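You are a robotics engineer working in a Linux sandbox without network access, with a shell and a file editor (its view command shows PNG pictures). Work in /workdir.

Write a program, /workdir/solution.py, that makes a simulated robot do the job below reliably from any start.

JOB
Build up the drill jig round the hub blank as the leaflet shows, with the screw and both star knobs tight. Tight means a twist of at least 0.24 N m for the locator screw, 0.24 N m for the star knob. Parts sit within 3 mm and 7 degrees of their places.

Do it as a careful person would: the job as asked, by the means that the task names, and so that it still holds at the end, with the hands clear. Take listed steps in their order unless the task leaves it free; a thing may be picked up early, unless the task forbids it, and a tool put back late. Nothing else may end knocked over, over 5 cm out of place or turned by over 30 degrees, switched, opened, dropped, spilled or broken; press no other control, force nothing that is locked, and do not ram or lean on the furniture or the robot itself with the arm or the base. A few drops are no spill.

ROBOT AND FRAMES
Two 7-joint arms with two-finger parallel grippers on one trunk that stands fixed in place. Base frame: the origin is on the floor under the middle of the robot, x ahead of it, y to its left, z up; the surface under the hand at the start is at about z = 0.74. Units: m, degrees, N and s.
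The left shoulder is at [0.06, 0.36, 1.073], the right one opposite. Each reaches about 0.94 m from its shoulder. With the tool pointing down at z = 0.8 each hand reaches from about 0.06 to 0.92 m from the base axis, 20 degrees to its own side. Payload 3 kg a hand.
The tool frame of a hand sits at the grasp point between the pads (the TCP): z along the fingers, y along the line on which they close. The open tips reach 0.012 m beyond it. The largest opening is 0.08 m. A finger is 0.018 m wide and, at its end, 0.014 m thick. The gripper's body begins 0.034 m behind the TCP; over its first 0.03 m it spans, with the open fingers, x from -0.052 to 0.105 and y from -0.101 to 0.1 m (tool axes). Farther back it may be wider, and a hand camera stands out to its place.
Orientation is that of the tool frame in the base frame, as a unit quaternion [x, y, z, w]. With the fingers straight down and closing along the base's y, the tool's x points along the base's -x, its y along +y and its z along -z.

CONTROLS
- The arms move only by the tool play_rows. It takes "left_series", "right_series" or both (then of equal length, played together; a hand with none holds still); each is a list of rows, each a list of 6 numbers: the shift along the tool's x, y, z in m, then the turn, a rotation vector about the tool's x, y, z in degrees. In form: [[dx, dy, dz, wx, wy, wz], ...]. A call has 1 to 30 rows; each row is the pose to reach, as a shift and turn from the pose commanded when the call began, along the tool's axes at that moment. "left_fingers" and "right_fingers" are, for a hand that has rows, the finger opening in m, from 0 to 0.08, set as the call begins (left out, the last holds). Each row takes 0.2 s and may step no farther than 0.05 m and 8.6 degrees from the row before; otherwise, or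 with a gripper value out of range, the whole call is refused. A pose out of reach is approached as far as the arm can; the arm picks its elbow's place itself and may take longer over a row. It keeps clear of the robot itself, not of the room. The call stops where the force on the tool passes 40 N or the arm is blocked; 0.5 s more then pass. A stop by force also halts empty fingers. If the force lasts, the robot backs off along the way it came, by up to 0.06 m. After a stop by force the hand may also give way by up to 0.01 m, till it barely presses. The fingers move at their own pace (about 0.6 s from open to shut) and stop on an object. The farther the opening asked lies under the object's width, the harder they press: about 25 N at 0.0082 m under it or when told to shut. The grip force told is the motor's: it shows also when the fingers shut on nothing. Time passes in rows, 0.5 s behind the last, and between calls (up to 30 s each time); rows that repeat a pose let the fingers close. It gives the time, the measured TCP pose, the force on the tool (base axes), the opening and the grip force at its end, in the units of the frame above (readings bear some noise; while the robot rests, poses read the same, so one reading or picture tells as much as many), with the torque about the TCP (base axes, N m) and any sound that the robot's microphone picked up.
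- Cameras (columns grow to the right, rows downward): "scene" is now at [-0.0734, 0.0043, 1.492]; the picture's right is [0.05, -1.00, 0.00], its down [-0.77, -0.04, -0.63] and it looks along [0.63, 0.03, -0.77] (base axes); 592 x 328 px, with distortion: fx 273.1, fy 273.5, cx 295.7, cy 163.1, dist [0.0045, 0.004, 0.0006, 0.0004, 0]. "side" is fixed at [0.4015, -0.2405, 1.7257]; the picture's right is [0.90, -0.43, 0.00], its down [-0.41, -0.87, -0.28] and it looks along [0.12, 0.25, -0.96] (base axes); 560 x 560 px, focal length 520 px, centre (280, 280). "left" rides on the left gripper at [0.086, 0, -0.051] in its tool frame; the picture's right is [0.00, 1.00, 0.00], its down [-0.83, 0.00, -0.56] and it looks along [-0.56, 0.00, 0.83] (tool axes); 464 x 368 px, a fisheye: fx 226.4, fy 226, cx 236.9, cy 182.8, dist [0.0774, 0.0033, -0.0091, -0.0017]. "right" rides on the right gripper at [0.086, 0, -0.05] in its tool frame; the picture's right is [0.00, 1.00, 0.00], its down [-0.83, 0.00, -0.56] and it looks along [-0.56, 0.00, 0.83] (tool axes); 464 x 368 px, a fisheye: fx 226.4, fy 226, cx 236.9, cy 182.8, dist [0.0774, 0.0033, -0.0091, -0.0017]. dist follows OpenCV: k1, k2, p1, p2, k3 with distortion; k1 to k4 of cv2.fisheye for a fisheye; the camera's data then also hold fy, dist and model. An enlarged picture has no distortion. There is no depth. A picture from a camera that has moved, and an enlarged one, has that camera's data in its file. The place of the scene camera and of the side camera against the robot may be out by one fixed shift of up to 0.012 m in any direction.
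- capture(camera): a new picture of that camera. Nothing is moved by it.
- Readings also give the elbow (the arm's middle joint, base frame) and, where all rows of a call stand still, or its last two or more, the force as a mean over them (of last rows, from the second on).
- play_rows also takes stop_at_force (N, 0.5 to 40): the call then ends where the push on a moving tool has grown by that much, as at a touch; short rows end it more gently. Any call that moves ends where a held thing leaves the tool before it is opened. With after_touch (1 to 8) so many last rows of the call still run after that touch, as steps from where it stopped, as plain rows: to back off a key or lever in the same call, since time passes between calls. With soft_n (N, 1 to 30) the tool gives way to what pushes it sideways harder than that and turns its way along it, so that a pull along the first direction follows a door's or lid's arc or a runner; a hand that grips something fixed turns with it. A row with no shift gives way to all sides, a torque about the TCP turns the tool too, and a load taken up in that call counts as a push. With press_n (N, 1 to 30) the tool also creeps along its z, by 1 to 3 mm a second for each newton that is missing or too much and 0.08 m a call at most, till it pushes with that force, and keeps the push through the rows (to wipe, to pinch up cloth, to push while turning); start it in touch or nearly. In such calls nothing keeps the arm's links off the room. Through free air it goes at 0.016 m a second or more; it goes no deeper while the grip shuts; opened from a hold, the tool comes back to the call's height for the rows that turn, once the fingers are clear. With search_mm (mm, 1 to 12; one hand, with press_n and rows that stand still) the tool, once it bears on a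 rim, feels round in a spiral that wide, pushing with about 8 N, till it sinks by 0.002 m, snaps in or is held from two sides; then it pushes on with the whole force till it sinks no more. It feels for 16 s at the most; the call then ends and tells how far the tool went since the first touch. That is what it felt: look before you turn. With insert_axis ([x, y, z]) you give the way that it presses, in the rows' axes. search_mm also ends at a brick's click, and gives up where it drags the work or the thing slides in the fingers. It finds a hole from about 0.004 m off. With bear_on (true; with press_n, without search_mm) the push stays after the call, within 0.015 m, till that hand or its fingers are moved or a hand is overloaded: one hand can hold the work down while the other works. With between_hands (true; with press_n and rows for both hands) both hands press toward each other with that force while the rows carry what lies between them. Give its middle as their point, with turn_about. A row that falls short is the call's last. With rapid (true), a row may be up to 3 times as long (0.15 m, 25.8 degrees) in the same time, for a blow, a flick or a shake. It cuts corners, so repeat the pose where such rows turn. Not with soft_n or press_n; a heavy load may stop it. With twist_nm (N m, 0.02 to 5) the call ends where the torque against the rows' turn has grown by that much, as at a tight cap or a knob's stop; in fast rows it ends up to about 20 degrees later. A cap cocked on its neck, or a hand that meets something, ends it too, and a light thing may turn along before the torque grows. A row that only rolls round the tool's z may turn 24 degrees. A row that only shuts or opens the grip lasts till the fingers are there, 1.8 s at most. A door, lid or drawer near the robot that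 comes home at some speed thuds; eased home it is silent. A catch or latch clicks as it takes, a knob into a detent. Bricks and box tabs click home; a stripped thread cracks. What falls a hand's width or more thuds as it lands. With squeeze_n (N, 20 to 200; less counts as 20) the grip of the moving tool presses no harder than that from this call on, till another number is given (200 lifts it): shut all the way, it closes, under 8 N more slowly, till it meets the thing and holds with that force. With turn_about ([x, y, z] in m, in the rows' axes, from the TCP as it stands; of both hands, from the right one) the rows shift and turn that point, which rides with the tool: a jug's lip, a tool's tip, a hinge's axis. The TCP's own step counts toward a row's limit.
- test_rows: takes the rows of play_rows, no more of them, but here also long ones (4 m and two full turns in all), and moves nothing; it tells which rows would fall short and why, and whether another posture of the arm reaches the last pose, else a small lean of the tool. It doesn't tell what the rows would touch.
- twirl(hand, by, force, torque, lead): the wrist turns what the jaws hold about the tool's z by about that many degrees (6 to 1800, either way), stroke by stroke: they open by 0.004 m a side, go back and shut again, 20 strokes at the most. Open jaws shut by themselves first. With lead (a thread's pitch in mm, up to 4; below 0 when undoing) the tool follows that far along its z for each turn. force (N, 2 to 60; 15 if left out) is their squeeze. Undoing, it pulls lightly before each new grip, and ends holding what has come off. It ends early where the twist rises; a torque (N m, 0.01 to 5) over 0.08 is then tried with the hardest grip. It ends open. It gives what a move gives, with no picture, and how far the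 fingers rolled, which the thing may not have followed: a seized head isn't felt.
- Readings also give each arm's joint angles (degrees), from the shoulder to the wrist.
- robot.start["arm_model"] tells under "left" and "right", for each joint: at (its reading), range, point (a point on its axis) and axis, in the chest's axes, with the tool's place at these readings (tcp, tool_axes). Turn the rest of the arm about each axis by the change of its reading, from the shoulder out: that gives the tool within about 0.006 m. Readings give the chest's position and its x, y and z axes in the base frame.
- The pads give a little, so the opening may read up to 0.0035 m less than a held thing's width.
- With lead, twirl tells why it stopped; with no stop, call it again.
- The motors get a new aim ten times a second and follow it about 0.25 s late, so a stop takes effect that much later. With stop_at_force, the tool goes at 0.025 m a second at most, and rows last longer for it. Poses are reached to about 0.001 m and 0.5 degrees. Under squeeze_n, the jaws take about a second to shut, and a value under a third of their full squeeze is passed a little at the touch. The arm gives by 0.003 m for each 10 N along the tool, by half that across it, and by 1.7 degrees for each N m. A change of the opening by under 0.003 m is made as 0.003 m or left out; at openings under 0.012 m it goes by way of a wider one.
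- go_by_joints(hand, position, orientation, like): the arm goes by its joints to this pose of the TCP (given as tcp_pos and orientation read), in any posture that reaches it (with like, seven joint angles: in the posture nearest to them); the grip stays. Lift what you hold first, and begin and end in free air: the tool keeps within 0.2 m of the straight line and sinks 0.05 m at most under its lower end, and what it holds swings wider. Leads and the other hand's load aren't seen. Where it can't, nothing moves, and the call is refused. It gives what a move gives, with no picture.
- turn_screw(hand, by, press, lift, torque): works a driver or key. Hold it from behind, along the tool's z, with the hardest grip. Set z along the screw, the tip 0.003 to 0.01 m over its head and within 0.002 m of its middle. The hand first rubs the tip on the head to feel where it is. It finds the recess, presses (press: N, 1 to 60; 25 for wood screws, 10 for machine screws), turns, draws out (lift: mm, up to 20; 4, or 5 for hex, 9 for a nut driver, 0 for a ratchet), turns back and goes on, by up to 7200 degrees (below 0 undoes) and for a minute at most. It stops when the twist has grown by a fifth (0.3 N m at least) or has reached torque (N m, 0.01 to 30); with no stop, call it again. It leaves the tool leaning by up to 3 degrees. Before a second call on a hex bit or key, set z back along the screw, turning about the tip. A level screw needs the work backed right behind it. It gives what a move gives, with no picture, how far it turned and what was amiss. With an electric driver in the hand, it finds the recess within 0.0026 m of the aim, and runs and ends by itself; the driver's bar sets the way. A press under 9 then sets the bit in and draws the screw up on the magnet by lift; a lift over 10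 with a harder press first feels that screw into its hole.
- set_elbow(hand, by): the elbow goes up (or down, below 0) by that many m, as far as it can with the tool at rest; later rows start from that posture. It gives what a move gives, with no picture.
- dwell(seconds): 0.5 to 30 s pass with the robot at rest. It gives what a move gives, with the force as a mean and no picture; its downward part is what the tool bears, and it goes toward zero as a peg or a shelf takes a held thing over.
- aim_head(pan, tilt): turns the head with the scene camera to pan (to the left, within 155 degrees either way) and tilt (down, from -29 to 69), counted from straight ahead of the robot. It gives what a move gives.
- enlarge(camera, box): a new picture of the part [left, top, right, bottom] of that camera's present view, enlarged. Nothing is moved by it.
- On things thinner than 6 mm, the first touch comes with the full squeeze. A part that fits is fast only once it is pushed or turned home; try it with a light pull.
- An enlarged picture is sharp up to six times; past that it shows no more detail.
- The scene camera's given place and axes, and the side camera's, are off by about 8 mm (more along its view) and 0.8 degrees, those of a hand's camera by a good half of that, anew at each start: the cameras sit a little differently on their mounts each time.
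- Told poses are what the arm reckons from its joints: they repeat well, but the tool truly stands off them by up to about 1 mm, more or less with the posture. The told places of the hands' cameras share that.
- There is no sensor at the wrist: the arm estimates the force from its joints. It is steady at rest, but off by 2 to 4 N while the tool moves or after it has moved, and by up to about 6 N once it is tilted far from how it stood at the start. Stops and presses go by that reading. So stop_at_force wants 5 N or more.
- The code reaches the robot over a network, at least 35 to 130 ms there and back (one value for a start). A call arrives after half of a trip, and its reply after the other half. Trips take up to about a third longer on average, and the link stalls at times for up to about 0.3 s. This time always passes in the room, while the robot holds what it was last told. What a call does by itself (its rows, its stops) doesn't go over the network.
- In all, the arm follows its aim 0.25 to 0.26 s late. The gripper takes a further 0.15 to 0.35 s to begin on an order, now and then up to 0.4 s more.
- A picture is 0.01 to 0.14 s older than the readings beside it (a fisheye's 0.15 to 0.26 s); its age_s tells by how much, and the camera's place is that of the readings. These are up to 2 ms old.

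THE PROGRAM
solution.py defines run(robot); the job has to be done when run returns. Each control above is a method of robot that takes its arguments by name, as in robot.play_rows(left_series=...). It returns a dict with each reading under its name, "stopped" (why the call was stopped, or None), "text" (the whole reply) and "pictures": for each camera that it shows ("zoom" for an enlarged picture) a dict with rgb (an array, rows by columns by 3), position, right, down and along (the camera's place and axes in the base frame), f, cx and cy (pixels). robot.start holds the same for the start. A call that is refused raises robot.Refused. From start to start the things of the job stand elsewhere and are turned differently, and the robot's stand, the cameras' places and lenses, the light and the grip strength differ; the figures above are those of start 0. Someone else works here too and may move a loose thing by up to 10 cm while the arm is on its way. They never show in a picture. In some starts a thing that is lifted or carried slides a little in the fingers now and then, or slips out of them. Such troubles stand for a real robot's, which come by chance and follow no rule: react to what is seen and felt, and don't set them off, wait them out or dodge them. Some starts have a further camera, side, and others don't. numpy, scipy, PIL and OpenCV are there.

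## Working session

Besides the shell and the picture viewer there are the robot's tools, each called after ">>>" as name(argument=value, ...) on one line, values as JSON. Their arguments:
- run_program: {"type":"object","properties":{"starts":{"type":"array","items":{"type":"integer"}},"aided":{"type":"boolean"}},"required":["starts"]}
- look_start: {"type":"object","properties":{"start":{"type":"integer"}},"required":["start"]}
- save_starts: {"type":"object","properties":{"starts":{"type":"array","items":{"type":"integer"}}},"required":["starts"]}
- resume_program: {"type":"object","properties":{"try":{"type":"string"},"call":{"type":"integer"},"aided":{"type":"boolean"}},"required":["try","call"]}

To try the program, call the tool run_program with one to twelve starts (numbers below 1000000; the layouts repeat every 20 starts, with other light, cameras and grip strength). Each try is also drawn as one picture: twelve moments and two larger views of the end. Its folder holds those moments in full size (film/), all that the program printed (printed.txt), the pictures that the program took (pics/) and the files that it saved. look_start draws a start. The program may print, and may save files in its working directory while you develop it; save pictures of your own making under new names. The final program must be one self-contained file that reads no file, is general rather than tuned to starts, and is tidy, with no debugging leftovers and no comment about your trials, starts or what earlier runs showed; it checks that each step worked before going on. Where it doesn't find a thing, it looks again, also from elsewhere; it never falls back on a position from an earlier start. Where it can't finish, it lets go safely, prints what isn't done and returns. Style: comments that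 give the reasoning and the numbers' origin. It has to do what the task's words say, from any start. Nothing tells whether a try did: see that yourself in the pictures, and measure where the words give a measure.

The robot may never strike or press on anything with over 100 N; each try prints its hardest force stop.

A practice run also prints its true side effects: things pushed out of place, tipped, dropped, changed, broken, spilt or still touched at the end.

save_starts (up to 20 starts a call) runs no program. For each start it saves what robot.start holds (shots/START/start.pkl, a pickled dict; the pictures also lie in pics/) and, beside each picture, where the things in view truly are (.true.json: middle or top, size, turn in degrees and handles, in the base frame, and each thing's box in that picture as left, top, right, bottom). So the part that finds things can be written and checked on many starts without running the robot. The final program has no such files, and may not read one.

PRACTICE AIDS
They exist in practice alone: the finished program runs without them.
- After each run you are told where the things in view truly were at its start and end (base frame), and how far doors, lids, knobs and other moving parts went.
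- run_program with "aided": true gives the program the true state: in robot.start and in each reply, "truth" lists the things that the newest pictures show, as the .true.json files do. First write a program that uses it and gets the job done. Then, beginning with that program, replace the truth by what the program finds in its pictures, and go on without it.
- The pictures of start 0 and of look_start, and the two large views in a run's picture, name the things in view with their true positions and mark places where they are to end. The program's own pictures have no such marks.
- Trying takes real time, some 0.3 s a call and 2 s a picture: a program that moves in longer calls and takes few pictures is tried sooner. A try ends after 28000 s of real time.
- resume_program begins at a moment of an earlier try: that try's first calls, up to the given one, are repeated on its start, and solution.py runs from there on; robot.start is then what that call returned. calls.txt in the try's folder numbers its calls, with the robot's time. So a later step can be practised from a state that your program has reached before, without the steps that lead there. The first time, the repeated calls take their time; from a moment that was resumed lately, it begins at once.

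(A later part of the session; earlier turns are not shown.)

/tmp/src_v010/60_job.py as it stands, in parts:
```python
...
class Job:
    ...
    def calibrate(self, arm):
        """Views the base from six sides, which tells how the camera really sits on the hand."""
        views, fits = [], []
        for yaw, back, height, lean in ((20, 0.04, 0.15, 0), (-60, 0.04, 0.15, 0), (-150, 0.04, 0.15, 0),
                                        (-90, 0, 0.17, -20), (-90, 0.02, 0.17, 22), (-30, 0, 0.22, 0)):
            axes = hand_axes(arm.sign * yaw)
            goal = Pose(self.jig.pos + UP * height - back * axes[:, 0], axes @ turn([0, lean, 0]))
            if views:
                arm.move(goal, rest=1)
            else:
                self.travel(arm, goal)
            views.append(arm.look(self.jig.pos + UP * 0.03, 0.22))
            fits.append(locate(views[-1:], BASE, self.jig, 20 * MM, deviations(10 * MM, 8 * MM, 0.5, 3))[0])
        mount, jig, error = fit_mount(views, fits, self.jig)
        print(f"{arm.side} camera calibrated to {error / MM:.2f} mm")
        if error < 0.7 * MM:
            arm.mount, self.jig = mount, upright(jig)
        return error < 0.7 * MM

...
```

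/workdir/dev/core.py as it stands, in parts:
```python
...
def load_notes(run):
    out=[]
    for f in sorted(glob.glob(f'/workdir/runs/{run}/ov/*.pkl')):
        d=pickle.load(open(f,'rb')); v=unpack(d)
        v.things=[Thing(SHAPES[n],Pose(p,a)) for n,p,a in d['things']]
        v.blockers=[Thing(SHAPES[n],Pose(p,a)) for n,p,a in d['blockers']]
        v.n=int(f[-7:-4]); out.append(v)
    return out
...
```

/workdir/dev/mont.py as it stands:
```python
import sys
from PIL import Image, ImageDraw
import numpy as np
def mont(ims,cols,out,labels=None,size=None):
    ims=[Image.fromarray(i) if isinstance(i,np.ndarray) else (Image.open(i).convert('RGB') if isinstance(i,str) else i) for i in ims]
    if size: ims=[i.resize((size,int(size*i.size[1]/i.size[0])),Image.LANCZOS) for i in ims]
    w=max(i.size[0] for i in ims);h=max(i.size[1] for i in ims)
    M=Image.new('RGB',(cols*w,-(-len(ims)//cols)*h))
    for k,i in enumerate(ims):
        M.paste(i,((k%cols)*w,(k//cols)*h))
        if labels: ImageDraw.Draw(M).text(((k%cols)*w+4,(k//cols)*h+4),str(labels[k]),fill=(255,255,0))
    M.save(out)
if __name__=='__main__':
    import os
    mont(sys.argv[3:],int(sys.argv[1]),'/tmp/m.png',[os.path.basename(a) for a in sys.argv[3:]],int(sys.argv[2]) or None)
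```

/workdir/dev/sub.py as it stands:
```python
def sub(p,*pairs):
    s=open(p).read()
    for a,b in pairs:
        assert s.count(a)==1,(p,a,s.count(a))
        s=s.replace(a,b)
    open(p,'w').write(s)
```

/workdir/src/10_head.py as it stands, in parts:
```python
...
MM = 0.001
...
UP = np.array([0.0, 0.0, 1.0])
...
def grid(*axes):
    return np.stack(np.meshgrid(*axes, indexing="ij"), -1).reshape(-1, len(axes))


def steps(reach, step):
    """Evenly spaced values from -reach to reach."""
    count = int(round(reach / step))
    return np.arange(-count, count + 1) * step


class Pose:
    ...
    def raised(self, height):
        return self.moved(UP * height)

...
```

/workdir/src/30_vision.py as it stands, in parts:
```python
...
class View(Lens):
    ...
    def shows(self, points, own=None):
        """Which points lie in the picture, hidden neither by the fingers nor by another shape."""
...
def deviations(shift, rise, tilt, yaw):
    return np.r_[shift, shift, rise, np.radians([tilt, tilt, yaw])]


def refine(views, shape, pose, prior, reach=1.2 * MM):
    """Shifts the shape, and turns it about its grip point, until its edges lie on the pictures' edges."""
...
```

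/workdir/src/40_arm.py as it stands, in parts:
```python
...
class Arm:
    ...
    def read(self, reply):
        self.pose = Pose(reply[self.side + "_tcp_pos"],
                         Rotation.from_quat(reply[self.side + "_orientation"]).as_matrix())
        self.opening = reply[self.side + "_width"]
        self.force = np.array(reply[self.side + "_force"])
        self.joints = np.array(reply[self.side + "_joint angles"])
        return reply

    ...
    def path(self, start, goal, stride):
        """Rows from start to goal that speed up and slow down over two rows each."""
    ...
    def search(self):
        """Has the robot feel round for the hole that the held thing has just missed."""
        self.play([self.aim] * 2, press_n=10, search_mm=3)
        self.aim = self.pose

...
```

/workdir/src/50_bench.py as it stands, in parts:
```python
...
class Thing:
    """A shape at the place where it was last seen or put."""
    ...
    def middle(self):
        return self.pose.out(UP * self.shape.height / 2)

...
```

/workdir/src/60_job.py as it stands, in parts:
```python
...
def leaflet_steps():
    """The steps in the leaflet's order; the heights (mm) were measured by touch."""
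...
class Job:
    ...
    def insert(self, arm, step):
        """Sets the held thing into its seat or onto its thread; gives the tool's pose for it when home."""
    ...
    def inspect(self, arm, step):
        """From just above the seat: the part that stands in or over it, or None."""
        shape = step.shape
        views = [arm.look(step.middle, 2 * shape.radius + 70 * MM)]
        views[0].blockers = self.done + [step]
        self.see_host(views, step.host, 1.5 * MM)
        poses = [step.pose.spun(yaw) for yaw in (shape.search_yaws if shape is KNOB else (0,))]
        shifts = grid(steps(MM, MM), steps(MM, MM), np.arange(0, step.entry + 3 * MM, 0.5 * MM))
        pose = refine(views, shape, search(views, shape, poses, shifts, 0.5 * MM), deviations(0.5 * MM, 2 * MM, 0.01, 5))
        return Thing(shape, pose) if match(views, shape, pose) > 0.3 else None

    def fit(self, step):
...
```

```bash
cd /workdir; cat dev/core.py dev/main.py dev/mk.sh dev/lg.sh dev/sub.py dev/lib0.py; ls runs dev
```

```text
import glob,pickle,sys
sys.path.insert(0,'/workdir/dev')
for _f in sorted(glob.glob('/workdir/src/*.py')): exec(compile(open(_f).read(),_f,'exec'))
from mont import mont
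np.set_printoptions(suppress=True,linewidth=200,precision=4)
def draw(view,items,scale=1):
    im=cv2.resize(view.rgb,None,fx=scale,fy=scale,interpolation=cv2.INTER_CUBIC).copy()
    for shape,pose in items:
        for u in view.outline(shape,pose)[1]:
            cv2.circle(im,tuple(np.round(((u+0.5)*scale-0.5)*16).astype(int)),16,(0,255,0) if shape.paint!='steel' else (255,0,0),-1,cv2.LINE_AA,4)
    return im
def ortho(view,c,z,half,px):
    s=np.arange(-half,half,px); X,Y=np.meshgrid(-s,-s,indexing='ij')
    P=np.stack([c[0]+X,c[1]+Y,np.full_like(X,z)],-1)
    return sample(view.rgb,view.project(P))
def pack(v,tag=''):
    return dict(tag=tag,side=v.side,pic=dict(rgb=v.rgb,position=v.told.pos,right=v.told.axes[:,0],down=v.told.axes[:,1],along=v.told.axes[:,2],f=v.focal[0],fy=v.focal[1],cx=v.centre[0],cy=v.centre[1],dist=v.bend,model='fisheye' if v.bend is not None else None),tool=(v.tool.pos,v.tool.axes),opening=v.opening,mount=((v.told.inverse()@v.pose).pos,(v.told.inverse()@v.pose).axes))
def unpack(d,mount=None):
    v=View(d['pic'],d.get('side','left'),mount or Pose(*d['mount']),Pose(*d['tool']),d['opening']); v.tag=d['tag']; return v
NOTES=[]
def note(tag,views,things,fit):
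    """dev only: overlay pictures"""
    import os
    os.makedirs('ov',exist_ok=True)
    for v in views:
        n=len(NOTES); NOTES.append(pack(v,tag))
        NOTES[-1]['things']=[(t.shape.name,t.pose.pos,t.pose.axes) for t in things]
        NOTES[-1]['blockers']=[(t.shape.name,t.pose.pos,t.pose.axes) for t in v.blockers]
        pickle.dump(NOTES[-1],open(f'ov/{n:03d}.pkl','wb'))
        cv2.imwrite(f'ov/{n:03d}_{tag}.jpg',draw(v,things)[...,::-1])
        print(f'   [{n}] {tag} fit {fit:.2f}',[(t.pose.pos.round(4).tolist(),round(t.pose.yaw,1)) for t in things])
SHAPES={s.name:s for s in list(globals().values()) if isinstance(s,Shape)}
def layout_of(robot):
    T=pickle.load(open('/workdir/alltruth.pkl','rb'))
    now=np.array([t['centre'] for t in robot.start['truth']])
    return min(T,key=lambda k:np.linalg.norm(now[:,None]-np.array([t['centre'] for t in T[k]]),axis=2).min(1).sum()),T
def load_notes(run):
    out=[]
    for f in sorted(glob.glob(f'/workdir/runs/{run}/ov/*.pkl')):
        d=pickle.load(open(f,'rb')); v=unpack(d)
        v.things=[Thing(SHAPES[n],Pose(p,a)) for n,p,a in d['things']]
        v.blockers=[Thing(SHAPES[n],Pose(p,a)) for n,p,a in d['blockers']]
        v.n=int(f[-7:-4]); out.append(v)
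    return out
def bright(im,g=0.6): return (255*(im/255.)**g).astype(np.uint8)
class Timed:
    """dev only: real time per control, and the non-reading lines of replies"""
    def __init__(s,r): s.r=r; s.start=r.start; s.Refused=r.Refused; s.T={}; s.last=None; s.t=0
    def __getattr__(s,n):
        import time
        def f(**k):
            t=time.time(); rep=getattr(s.r,n)(**k); e=s.T.setdefault(n,[0,0]); e[0]+=1; e[1]+=time.time()-t
            if n in('twirl','turn_screw') or k.get('search_mm') or k.get('press_n') or (rep.get('stopped') and 'as much as was asked' not in rep['stopped']) or 'sound' in rep.get('text','') or 'short' in rep.get('text','') or 'reach' in rep.get('text',''):
                import re
                print('   >>',n,rep.get('t'),rep.get('stopped'),'|',' / '.join(l for l in rep['text'].split('\n') if not re.match(r'(left_|right_|chest|t:|head pan)',l))[:700])
            s.t=rep.get('t',s.t)
            if 'truth' in rep: s.last=rep['truth']
            return rep
        return f
def load_start(s):
    f=glob.glob(f'/workdir/runs/00[89]_start{100+s}/views.pkl')[0]
    return [unpack(d) for d in pickle.load(open(f,'rb'))]
def load_cal(s):
    M=pickle.load(open('/workdir/dev/mounts.pkl','rb')); V=load_start(s)
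    for v in V:
        side=v.tag.split()[0] if ' ' in v.tag else 'left'
        v.side=side; v.pose=v.told@Pose(*M[s,side][:2])
    return V,Pose(*M[s,'right'][2:])
def truth_things(s):
    T=pickle.load(open('/workdir/alltruth.pkl','rb'))
    return [Thing(SHAPES[t['name']],Pose([*t['centre'][:2],t['foot_top_z'][0]],spin(t['yaw']+(90 if t['name'] in('jig base','bush plate') else 0)))) for t in T[s%20]]
def found_things(s):
    return [Thing(SHAPES[n],Pose(p,a)) for n,p,a in pickle.load(open('/workdir/dev/found.pkl','rb'))[s]]
class Pk(pickle.Pickler):
    def persistent_id(s,o):
        if isinstance(o,type) and globals().get(o.__name__) is o and o.__module__==Pose.__module__: return ('c',o.__name__)
        if isinstance(o,Shape): return ('s',o.name)
        if isinstance(o,Timed): return ('r',)
def load_job(path,robot):
    class U(pickle.Unpickler):
        def persistent_load(s,p): return globals()[p[1]] if p[0]=='c' else SHAPES[p[1]] if p[0]=='s' else robot
    return U(open(path,'rb')).load()
def dev_run(robot,body):
    """dev only: log to a file, overlay every match outside the surveys"""
    import time,traceback,os
    global match,identify
    out=sys.stdout; sys.stdout=open('log.txt','w',buffering=1); t0=time.time()
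    robot=Timed(robot); m0,i0=match,identify; quiet=[0]; last=[None]
    def m(views,shape,pose,slack=0.3*MM):
        f=m0(views,shape,pose,slack)
        if not quiet[0] and views:
            note(sys._getframe(2 if sys._getframe(1).f_code.co_name=='locate' else 1).f_code.co_name,views[-1:],[Thing(shape,pose)],f)
        return f
    def i(views,missing,*a,**k):
        quiet[0]+=1
        pickle.dump([pack(v,'survey') for v in views],open(f'survey{len(NOTES):03d}.pkl','wb'))
        try: r=i0(views,missing,*a,**k)
        finally: quiet[0]-=1
        print(f'   identified {len(r)} of {len(missing)}',[(t.shape.name[:9],*t.middle.round(3).tolist(),round(t.pose.tilt)) for t in r]); return r
    match,identify=m,i
    def trace(cls,name,before=None,after=None):
        f0=getattr(cls,name)
        def f(*a,**k):
            if before: before(*a,**k)
            r=f0(*a,**k)
            if after: after(r,*a,**k)
            return r
        f.__name__=name
        setattr(cls,name,f)
    def at(job,action,*a):
        n=sum(v[0] for v in robot.T.values()); print('==',action.__name__,*[x.shape.name for x in a if hasattr(x,'shape')],'call',n,'t',robot.t)
        os.makedirs('state',exist_ok=True); Pk(open(f'state/{n:03d}.pkl','wb')).dump(job)
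    trace(Job,'attempt',at)
    trace(Job,'pick',lambda j,arm,part,tool:print(f'   pick {arm.side} {part.shape.name} at {part.middle} tilt {part.pose.tilt:.0f} hand {arm.coordinates(part.pose@tool)[3:].round()} cost {j.best_grasp(part,j.done)[0]:.1f}'))
    trace(Job,'set_down',lambda j,arm:print('   set down',arm.held.shape.name),lambda r,j,arm:print('   set down at',j.loose[-1].pose.pos))
    trace(Job,'hand_over',lambda j,arm:print('   hand over',arm.held.shape.name),lambda r,j,arm:print('   handed over',[a.joints for a in j.arms]))
    trace(Job,'calibrate',None,lambda r,j,arm:print('   calibrated',arm.side,r))
    trace(Job,'lower',None,lambda r,j,arm,goal,e:print('   down',(arm.pose.pos-goal.pos)/MM,arm.force))
    trace(Job,'screw_down',None,lambda r,j,arm,s,goal:print('   turned to',(arm.pose.pos-goal.pos)/MM))
    trace(Job,'inspect',None,lambda r,j,arm,s:print('   seat',r and (r.pose.pos-s.pose.pos)/MM))
    trace(Arm,'search',lambda a:print('   search from',a.pose.pos))
    trace(Arm,'seize',None,lambda r,a,p,w:print('   seized',a.held.pose.pos/MM,round(a.held.pose.tilt,1),a.opening))
    trace(Arm,'see_held',None,lambda r,a:print('   held',a.held.pose.pos/MM,round(a.held.pose.tilt,1),a.opening))
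    try: body(robot)
    except Exception: traceback.print_exc(file=sys.stdout)
    print('real',time.time()-t0,robot.T)
    sys.stdout=out
    print(''.join(l for l in open('log.txt') if l.startswith(('trouble','Traceback','NOT','not done','Not done','Trying')))[:1200])
def run(robot):
    dev_run(robot,lambda r:Job(r).build())
# snapshot the sources into one dev file, so later edits do not disturb queued runs
cd /workdir; (cat src/*.py; grep -v "^for _f in sorted" dev/core.py; cat ${1:-dev/main.py}) > solution.py; python3 -c "exec(open('/workdir/solution.py').read())"
grep -v -E "^(left|right)_|^chest" $1 | sed -e 's/np.float64//g; s/the force on the tool changed by as much as was asked; the commanded pose now lies on the row.s line, as far along as the tool got/TOUCH/; s/\(\.[0-9][0-9][0-9][0-9]\)[0-9]*/\1/g' | cut -c1-${2:-200}
def sub(p,*pairs):
    s=open(p).read()
    for a,b in pairs:
        assert s.count(a)==1,(p,a,s.count(a))
        s=s.replace(a,b)
    open(p,'w').write(s)
import numpy as np, pickle, time, os, cv2
from scipy.spatial.transform import Rotation as Rot
DOWN=np.diag([-1.,1.,-1.])
def rot(axis,deg):
    a=np.array(axis,float); return Rot.from_rotvec(a/np.linalg.norm(a)*np.radians(deg)).as_matrix()
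def ori(yaw,pitch=0,roll=0):
    return rot([0,0,1],yaw)@DOWN@rot([0,1,0],pitch)@rot([1,0,0],roll)
class Bot:
    def __init__(s,robot):
        s.r=robot; s.last=dict(robot.start); s.cmd={h:s.pose(h) for h in('left','right')}; s.shots=[]
    def pose(s,h):
        return np.array(s.last[h+'_tcp_pos']),Rot.from_quat(s.last[h+'_orientation']).as_matrix()
    def call(s,name,**k):
        t=time.time()
        r=getattr(s.r,name)(**k)
        if 'left_tcp_pos' in r or 'right_tcp_pos' in r: s.last.update(r)
        s.dt=time.time()-t
        return r
    def move(s,h,p=None,R=None,v=0.04,w=8.,fingers=None,hold=0,**kw):
        p0,R0=s.cmd[h]
        p=p0 if p is None else np.array(p,float); R=R0 if R is None else R
        d=R0.T@(p-p0); rv=np.degrees(Rot.from_matrix(R0.T@R).as_rotvec())
        n=int(max(1,np.ceil(np.linalg.norm(d)/v),np.ceil(np.linalg.norm(rv)/w)))
        if n+hold>30:
            s.move(h,(p+p0)/2,R0@Rot.from_rotvec(np.radians(rv/2)).as_matrix(),v,w,fingers,**kw)
            return s.move(h,p,R,v,w,None,hold,**kw)
        rows=[[*map(float,d*k/n),*map(float,rv*k/n)] for k in range(1,n+1)]
        rows+=[rows[-1]]*hold
        a={h+'_series':rows}
        if fingers is not None: a[h+'_fingers']=fingers
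        r=s.call('play_rows',**a,**kw)
        s.cmd[h]=(p,R) if not r['stopped'] else s.pose(h)
        pm,Rm=s.pose(h)
        print(f"{h} t={r['t']:.1f} real={s.dt:.1f} at {pm.round(4)} err {((pm-p)*1e3).round(1)} rot {np.degrees(Rot.from_matrix(Rm@R.T).as_rotvec()).round(2)} F {r[h+'_force']} w {r[h+'_width']} {r[h+'_finger_force']} stop {r['stopped']} pics {list(r.get('pictures',{}))}")
        return r
    def zoom(s,h,P,size=0.05,tag=''):
        p,R=s.pose(h); c=p+R@np.array([0.086,0,-0.051])
        A=R@np.array([[0,1,0],[-0.8283,0,-0.5603],[-0.5603,0,0.8283]]).T
        q=A.T@(np.array(P)-c); r=np.hypot(q[0],q[1]); th=np.arctan2(r,q[2]); thd=th*(1+0.0774*th**2+0.0033*th**4-0.0091*th**6)
        u=236.9+226.4*thd*q[0]/max(r,1e-9); v=182.8+226*thd*q[1]/max(r,1e-9)
        b=max(10,226*size/np.linalg.norm(q)/2)
        box=[int(max(0,u-b)),int(max(0,v-b)),int(min(464,u+b)),int(min(368,v+b))]
        r=s.call('enlarge',camera=h,box=box)
        z=r['pictures']['zoom']; print(tag,box,r['text'],z['f'],z['cx'],z['cy'],f'real={s.dt:.1f}')
        s.shots.append(dict(tag=tag,hand=h,p=p,R=R,q=s.last[h+'_joint angles'],width=s.last[h+'_width'],pic=z,box=box))
        return z
    def cap(s,h,tag=''):
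        r=s.call('capture',camera=h); z=r['pictures'][h]
        hh=h if h in s.cmd else 'left'
        p,R=s.pose(hh)
        s.shots.append(dict(tag=tag,hand=h,p=p,R=R,q=s.last[hh+'_joint angles'],width=s.last[hh+'_width'],pic=z,other=s.pose('right' if hh=='left' else 'left')))
        return r
    def save(s,name='shots.pkl'): pickle.dump(s.shots,open(name,'wb'))
def truth(robot,name): return [np.array(t['centre']) for t in robot.start['truth'] if t['name']==name]
dev:
__pycache__
cal0.py
core.py
found.pkl
lg.sh
lib0.py
m0_left.npy
main.py
mk.sh
mont.py
mounts.pkl
sub.py

runs:
002_start0
003_start0
004_start0
005_start0
006_start0
006_start12
006_start27
007_start0
007_start4
007_start7
008_start100
008_start101
008_start102
008_start103
008_start104
008_start105
008_start106
008_start107
008_start108
008_start109
009_start110
009_start111
009_start112
009_start113
009_start114
009_start115
009_start116
009_start117
009_start118
009_start119
010_start200
010_start201
010_start205
010_start216
011_start216
```

```bash
cd /workdir; ls pics start0/pics runs/002_start0 runs/002_start0/pics | head -80; sh dev/lg.sh runs/011_start216/log.txt 400 | head -60
```

```text
pics:

runs/002_start0:
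calls.txt
film
film.png
pics
printed.txt
solution.py

runs/002_start0/pics:
000_left.json
000_left.png
000_right.json
000_right.png
000_scene.json
000_scene.png
000_side.json
000_side.png
001_zoom.json
001_zoom.png
002_zoom.json
002_zoom.png
003_zoom.json
003_zoom.png
004_zoom.json
004_zoom.png
005_zoom.json
005_zoom.png
006_zoom.json
006_zoom.png
007_zoom.json
007_zoom.png
008_zoom.json
008_zoom.png
009_zoom.json
009_zoom.png
010_zoom.json
010_zoom.png
011_zoom.json
011_zoom.png
012_zoom.json
012_zoom.png

start0/pics:
000_left.json
000_left.png
000_right.json
000_right.png
000_scene.json
000_scene.png
000_side.json
000_side.png
dict_keys(['stopped', 'text', 't', 'left_tcp_pos', 'left_orientation', 'left_force', 'left_wrist_torque', 'left_width', 'left_finger_force', 'left_joint angles', 'left_elbow', 'right_tcp_pos', 'right_orientation', 'right_force', 'right_wrist_torque', 'right_width', 'right_finger_force', 'right_joint angles', 'right_elbow', 'chest position', 'chest axes', 'head pan, tilt', '1.23 times; it has an f,
left [0.7428 0.1064 0.9627] [ 15.9  66.3   9.3  27.2  -1.9 105.1  19.6] [ 0.7428  0.1064  0.9627  0.3326 19.4676  0.     -1.2796]
right [ 0.3305 -0.2014  0.9855] [ -5.8 -44.8  39.6 164.8  32.4  57.3   5.5] [ 0.3305 -0.2014  0.9855  0.1145  0.1147  0.      0.1146]
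==== 180 10
right want [ 0.337 -0.304  1.008  0.075  0.075  0.     0.075] got [ 0.337 -0.304  1.008  0.344  0.115  0.     0.229] [-13.3 -51.1  26.4 168.2  23.6  62.   -7.8] None
right want [ 0.346 -0.432  1.035  0.026  0.026  0.     0.026] got [ 0.345 -0.432  1.036 -0.    -0.229  0.    -0.229] [-27.2 -47.6  13.  164.4  10.9  62.7 -23.1] None
right want [ 0.35 -0.5   1.05  0.    0.    0.   -0.  ] got [ 0.35  -0.5    1.05  -0.115 -0.229  0.    -0.229] [-33.9 -41.2   7.8 159.1   5.8  61.7 -30.5] None
left want [ 0.751  0.106  0.985  0.333 19.468  0.    -1.28 ] got [ 0.743  0.107  0.965  0.331 19.335  0.    -1.278] [ 16.1  65.8   8.6  27.8  -1.4 105.1  19.5] None
left want [  0.741   0.106   0.985   0.286  16.748   0.    -17.869] got [ 0.742  0.108  0.968  0.505 19.332  0.    -1.627] [ 16.1  65.7   8.6  27.5  -1.5 105.5  19. ] None
Traceback (most recent call last):
  File "solution.py", line 1429, in dev_run
    try: body(robot)
         ~~~~^^^^^^^
  File "solution.py", line 1451, in body
    job.travel(L,backed_off(part@grasp(KNOB,yaw,pitch),0.12))
    ~~~~~~~~~~^^^^^^^^^^^^^^^^^^^^^^^^^^^^^^^^^^^^^^^^^^^^^^^
  File "solution.py", line 1007, in travel
    arm.move(overhead(arm.aim), overhead(goal), goal, rest=1, fingers=fingers)
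    ~~~~~~~~^^^^^^^^^^^^^^^^^^^^^^^^^^^^^^^^^^^^^^^^^^^^^^^^^^^^^^^^^^^^^^^^^^
  File "solution.py", line 735, in move
    stopped = self.go(*goals, **options)
  File "solution.py", line 727, in go
    stopped = self.play(poses[:count], fingers, **options)["stopped"]
              ~~~~~~~~~^^^^^^^^^^^^^^^^^^^^^^^^^^^^^^^^^^^
  File "solution.py", line 1444, in play
    rep=p0(self,poses[k:k+3],fingers,**o)
  File "solution.py", line 684, in play
    reply = self.read(self.robot.play_rows(**options))
                      ~~~~~~~~~~~~~~~~~~~~^^^^^^^^^^^
  File "solution.py", line 1390, in f
    t=time.time(); rep=getattr(s.r,n)(**k); e=s.T.setdefault(n,[0,0]); e[0]+=1; e[1]+=time.time()-t
                       ~~~~~~~~~~~~~~^^^^^
Refused: row 1 steps farther than a row can; nothing moved
real 5.0516 {'play_rows': [5, 4.8207]}
```

View /workdir/start0/pics/000_side.png

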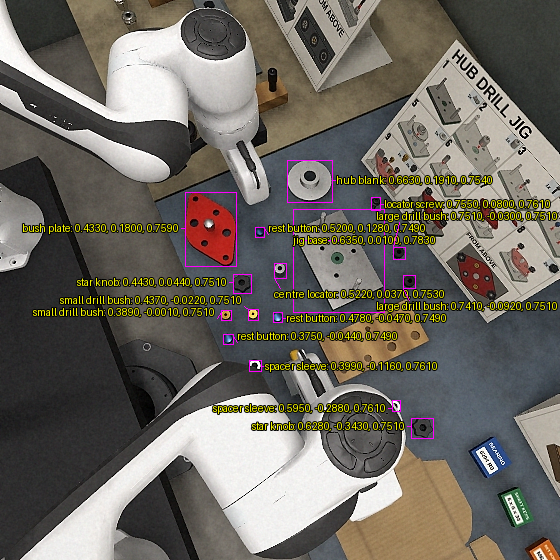

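```bash
cd /workdir; python3 dev/mont.py 4 400 runs/002_start0/pics/0*_zoom.png; cat runs/002_start0/solution.py | head -40; ls runs/003_start0/pics | head -40
```

```text
import numpy as np, pickle
def run(robot):
    print({k:v for k,v in robot.start.items() if k not in('pictures',)})
    print(dir(robot))
    r=robot.enlarge(camera='scene', box=[250,30,375,125])
    print(r['text'])
    r=robot.enlarge(camera='scene', box=[250,35,312,80])
    r=robot.enlarge(camera='scene', box=[305,35,370,80])
    r=robot.enlarge(camera='scene', box=[250,75,312,120])
    r=robot.enlarge(camera='scene', box=[305,75,370,120])
    r=robot.enlarge(camera='side', box=[350,30,560,330])
    r=robot.enlarge(camera='side', box=[270,180,420,330])
    r=robot.enlarge(camera='left', box=[70,140,220,260])
    r=robot.enlarge(camera='left', box=[170,0,330,120])
    r=robot.enlarge(camera='left', box=[0,10,160,150])
    r=robot.enlarge(camera='left', box=[170,160,300,270])
    r=robot.enlarge(camera='right', box=[270,80,400,260])
    print(r)
000_left.json
000_left.png
000_right.json
000_right.png
000_scene.json
000_scene.png
000_side.json
000_side.png
003_left.json
003_left.png
005_zoom.json
005_zoom.png
008_zoom.json
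008_zoom.png
010_zoom.json
010_zoom.png
013_zoom.json
013_zoom.png
015_zoom.json
015_zoom.png
018_zoom.json
018_zoom.png
020_zoom.json
020_zoom.png
022_zoom.json
022_zoom.png
025_zoom.json
025_zoom.png
027_zoom.json
027_zoom.png
029_zoom.json
029_zoom.png
032_zoom.json
032_zoom.png
035_zoom.json
035_zoom.png
037_zoom.json
037_zoom.png
040_zoom.json
040_zoom.png
```

View /tmp/m.png

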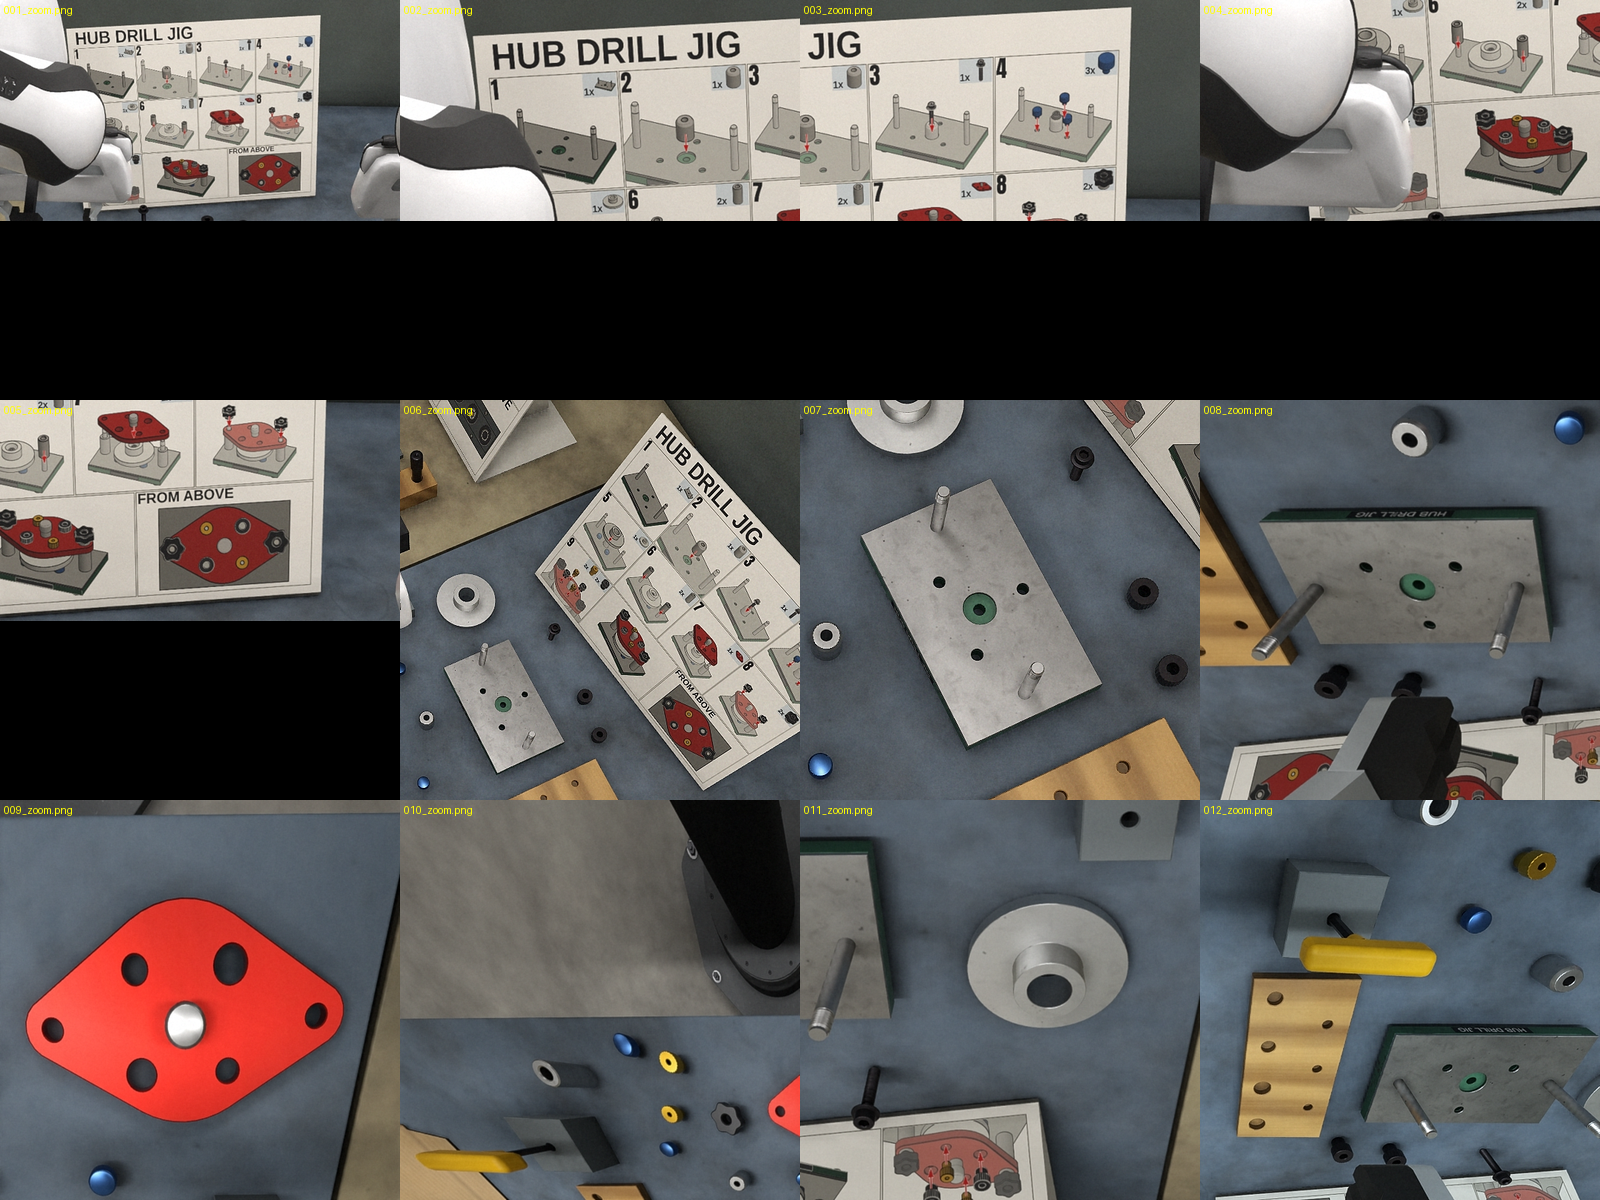

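```bash
cd /workdir; ls -t /tmp/*.py | head; cat $(ls -t /tmp/*.py | head -1); ls runs/010_start200/ov | grep jpg | sed 's/^[0-9]*_//' | sort | uniq -c
```

```text
/tmp/t.py
/tmp/idall.py
/tmp/e1.py
/tmp/a.py
/tmp/c.py
/tmp/b.py
exec(open('/workdir/dev/core.py').read())
class FA:
    def __init__(s,v): s.v=v; s.pose=v.tool
    def look(s,*a): return s.v
    def check_hold(s): pass
m0=match; last=[0]
def match(*a,**k): last[0]=m0(*a,**k); return last[0]
for run in ('010_start200','010_start201','010_start205','010_start216'):
    N=load_notes(run); res=[]; res2=[]; res3=[]
    job=Job.__new__(Job); steps_=leaflet_steps(); i=1
    for k,v in enumerate(N):
        if v.tag=='check_seat':
            st=steps_[i]; job.done=steps_[:i]; i+=1
            st.host.pose=N[k-1].things[0].pose; fr=st.ground.frame
            r=job.inspect(FA(v),st)
            res.append((st.shape.name[:8],round(last[0],2),r and ((r.pose.pos-st.pose.pos)/MM).round(1).tolist()))
            # the same seat while still empty: from the previous step's check
            if i<len(steps_):
                nx=steps_[i]; job.done=steps_[:i]
                if v.shows(nx.middle[None]).all():
                    r=job.inspect(FA(v),nx); res2.append((nx.shape.name[:8],round(last[0],2)))
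        if v.tag=='see_held' and N[k-1].tag=='pick' :
            sh,p=N[k-1].things[0]; a=FA(v); hold=N[k-1].tool.inverse()@p; hold.pos[1]=0
            a.held=Thing(sh,hold); v.blockers=[]; Arm.see_held(a)
            res3.append((sh.name[:8],((a.held.pose.pos-hold.pos)/MM).round(1).tolist(),round(180-a.held.pose.tilt,1),round(m0([v],sh,v.tool@a.held.pose),2)))
    for r in (res,res2,res3): print(str(r).replace('np.float64','').replace("'",""))
     12 calibrate.jpg
     15 check_seat.jpg
      2 find_jig.jpg
     56 pick.jpg
     68 see_held.jpg
     47 see_jig.jpg
```

```bash
cd /workdir; cat > /tmp/e.py <<'EOF'
import sys; sys.path.insert(0,'/workdir/dev')
from sub import sub
sub('/workdir/src/60_job.py',
("""        shifts = grid(steps(MM, MM), steps(MM, MM), np.arange(0, step.entry + 3 * MM, 0.5 * MM))
        pose = refine(views, shape, search(views, shape, poses, shifts, 0.5 * MM), deviations(0.5 * MM, 2 * MM, 0.01, 5))
        return Thing(shape, pose) if match(views, shape, pose) > 0.3 else None
""","""        fits = []
        # One view hardly tells a shift along its ray, so a place over the seat has to match clearly better.
        for rise, handicap in ((0, 0), (step.entry + 3 * MM, 0.08)):
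            pose = search(views, shape, poses, (steps(rise / 2, 0.5 * MM) + rise / 2)[:, None] * UP, 0.7 * MM)
            pose = refine(views, shape, pose, deviations(0.5 * MM, 0.5 * MM, 0.01, 5))
            fits.append((match(views, shape, pose) - handicap, pose))
        fit, pose = max(fits, key=lambda option: option[0])
        return Thing(shape, pose) if fit > 0.4 else None
"""))
EOF
python3 /tmp/e.py; cat > /tmp/t.py <<'EOF'
exec(open('/workdir/dev/core.py').read())
class FA:
    def __init__(s,v): s.v=v; s.pose=v.tool
    def look(s,*a): return s.v
    def check_hold(s): pass
m0=match; last=[]
def match(*a,**k): last.append(round(float(m0(*a,**k)),2)); return last[-1]
for run in ('010_start200','010_start201','010_start205','010_start216'):
    N=load_notes(run); res=[]; res2=[]; res3=[]
    job=Job.__new__(Job); steps_=leaflet_steps(); i=1
    for k,v in enumerate(N):
        if v.tag=='check_seat':
            st=steps_[i]; job.done=steps_[:i]; i+=1
            st.host.pose=N[k-1].things[0].pose; fr=st.ground.frame
            r=job.inspect(FA(v),st)
            res.append((st.shape.name[:8],last[-2:],r and ((r.pose.pos-st.pose.pos)/MM).round(1).tolist()))
            # a seat believed 5 mm lower: the part must then be seen 5 mm over it
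            st.seat=st.seat.raised(-5*MM); r=job.inspect(FA(v),st)
            res3.append((st.shape.name[:8],last[-2:],r and round((r.pose.pos-st.pose.pos)[2]/MM,1))); st.seat=st.seat.raised(5*MM)
            if i<len(steps_):
                nx=steps_[i]; job.done=steps_[:i]
                if v.shows(nx.middle[None]).all():
                    r=job.inspect(FA(v),nx); res2.append((nx.shape.name[:8],last[-2:]))
    for r in (res,res2,res3): print(str(r).replace('np.float64','').replace("'",""))
    print()
EOF
python3 /tmp/t.py
```

```text
[(centre l, [0.65, 0.65], [0.1, 0.3, -0.4]), (locator , [0.83, 0.83], [-0.4, -0.3, 0.3]), (rest but, [0.59, 0.59], [-0.0, 0.2, -0.2]), (rest but, [0.73, 0.74], [0.1, -0.5, 0.4]), (rest but, [0.56, 0.57], [0.3, 0.2, 0.4]), (hub blan, [0.67, 0.67], [-0.0, 0.3, 0.7]), (spacer s, [0.5, 0.5], [-0.1, 0.2, 0.4]), (spacer s, [0.64, 0.64], [-0.1, -0.4, 0.6]), (bush pla, [0.83, 0.83], [-0.7, 0.2, -0.5]), (star kno, [0.62, 0.63], [0.3, 0.4, 1.0]), (star kno, [0.59, 0.65], [0.4, -0.1, 1.1]), (large dr, [0.82, 0.81], [-0.1, 0.6, 0.3]), (large dr, [0.81, 0.81], [-0.4, 0.9, 0.7]), (small dr, [0.75, 0.76], [0.4, -0.5, 0.3]), (small dr, [0.7, 0.71], [0.1, 0.3, 0.5])]
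[(rest but, [0.04, 0.06]), (rest but, [-0.0, 0.31])]
[(centre l, [0.19, 0.65], (4.4)), (locator , [0.22, 0.83], (5.7)), (rest but, [0.26, 0.59], (4.8)), (rest but, [0.36, 0.74], (6.0)), (rest but, [0.19, 0.57], (5.7)), (hub blan, [0.23, 0.67], (5.8)), (spacer s, [0.23, 0.5], (5.8)), (spacer s, [0.26, 0.64], (6.1)), (bush pla, [0.77, 0.83], (2.4)), (star kno, [0.11, 0.63], (6.5)), (star kno, [0.07, 0.65], (7.2)), (large dr, [0.21, 0.81], (5.8)), (large dr, [0.25, 0.8], (6.7)), (small dr, [0.22, 0.76], (5.9)), (small dr, [0.2, 0.71], (5.8))]

[(centre l, [0.64, 0.63], [0.3, 0.2, 0.0]), (locator , [0.85, 0.85], [-0.2, -0.4, 0.3]), (rest but, [0.69, 0.7], [0.5, 0.2, 0.4]), (rest but, [0.78, 0.78], [0.3, -0.1, 0.2]), (rest but, [0.61, 0.61], [0.3, 0.4, 0.4]), (hub blan, [0.64, 0.64], [-0.1, -0.0, 0.8]), (spacer s, [0.68, 0.68], [0.3, 0.3, 0.3]), (spacer s, [0.61, 0.61], [-0.1, 0.0, 0.2]), (bush pla, [0.82, 0.82], [-0.4, -0.6, -1.1]), (star kno, [0.66, 0.66], [0.1, 0.7, 0.9]), (star kno, [0.63, 0.65], [0.0, 0.4, 1.2]), (large dr, [0.81, 0.81], [-0.1, 0.4, 0.4])]
[(rest but, [-0.03, 0.18]), (rest but, [0.04, 0.31])]
[(centre l, [0.22, 0.63], (5.3)), (locator , [0.21, 0.85], (5.7)), (rest but, [0.18, 0.7], (6.3)), (rest but, [0.37, 0.78], (5.2)), (rest but, [0.26, 0.61], (5.7)), (hub blan, [0.18, 0.64], (6.0)), (spacer s, [0.32, 0.68], (5.4)), (spacer s, [0.28, 0.61], (5.3)), (bush pla, [0.81, 0.82], (2.4)), (star kno, [0.08, 0.66], (6.5)), (star kno, [0.12, 0.65], (6.9)), (large dr, [0.25, 0.81], (5.9))]

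[(centre l, [0.63, 0.63], [-0.1, -0.1, -0.1]), (locator , [0.69, 0.69], [0.4, 0.1, 0.4]), (rest but, [0.62, 0.62], [-0.3, 0.4, 0.1]), (rest but, [0.63, 0.63], [0.2, -0.2, 0.3]), (rest but, [0.55, 0.55], [0.2, 0.0, 0.1]), (hub blan, [0.64, 0.64], [0.1, 0.1, 0.8]), (spacer s, [0.57, 0.56], [-0.1, 0.5, 0.4]), (spacer s, [0.55, 0.55], [-0.4, 0.0, 0.4]), (bush pla, [0.82, 0.82], [0.5, -0.2, -0.6]), (star kno, [0.65, 0.66], [-0.2, -0.2, 0.9]), (star kno, [0.61, 0.62], [-0.5, 0.1, 1.0]), (large dr, [0.81, 0.8], [-0.2, -1.2, 0.9]), (large dr, [0.77, 0.74], [0.1, 1.3, 0.8]), (small dr, [0.71, 0.72], [-0.4, -0.7, 0.7]), (small dr, [0.69, 0.69], [0.4, 0.9, 0.7])]
[(rest but, [0.02, 0.1]), (rest but, [0.0, 0.34]), (rest but, [-0.0, 0.22])]
[(centre l, [0.18, 0.63], (4.9)), (locator , [0.12, 0.69], (6.1)), (rest but, [0.27, 0.62], (5.7)), (rest but, [0.28, 0.63], (5.6)), (rest but, [0.18, 0.55], (4.9)), (hub blan, [0.17, 0.64], (6.0)), (spacer s, [0.25, 0.56], (6.0)), (spacer s, [0.27, 0.55], (5.5)), (bush pla, [0.15, 0.82], (4.3)), (star kno, [0.15, 0.66], (6.2)), (star kno, [0.12, 0.62], (6.4)), (large dr, [0.25, 0.8], (7.1)), (large dr, [0.19, 0.74], (7.1)), (small dr, [0.23, 0.72], (6.8)), (small dr, [0.13, 0.69], (6.8))]

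[(centre l, [0.68, 0.68], [-0.0, -0.2, -0.2]), (locator , [0.84, 0.84], [-0.3, -0.2, 0.3]), (rest but, [0.62, 0.62], [-0.1, -0.1, 0.0]), (rest but, [0.66, 0.66], [0.1, -0.0, 0.2]), (rest but, [0.58, 0.58], [0.2, 0.4, 0.5]), (hub blan, [0.68, 0.68], [-0.6, -0.1, 0.7]), (spacer s, [0.58, 0.58], [0.3, 0.3, 0.4]), (spacer s, [0.56, 0.56], [0.6, 0.3, 0.5]), (bush pla, [0.84, 0.84], [-0.1, -0.7, -0.8]), (star kno, [0.62, 0.63], [-0.0, 0.8, 0.5])]
[(rest but, [0.09, 0.09])]
[(centre l, [0.21, 0.68], (4.8)), (locator , [0.26, 0.84], (5.7)), (rest but, [0.29, 0.62], (5.0)), (rest but, [0.32, 0.66], (5.2)), (rest but, [0.21, 0.59], (6.1)), (hub blan, [0.15, 0.68], (5.9)), (spacer s, [0.24, 0.58], (5.5)), (spacer s, [0.27, 0.56], (5.8)), (bush pla, [0.66, 0.84], (4.1)), (star kno, [0.12, 0.6], (5.3))]
```

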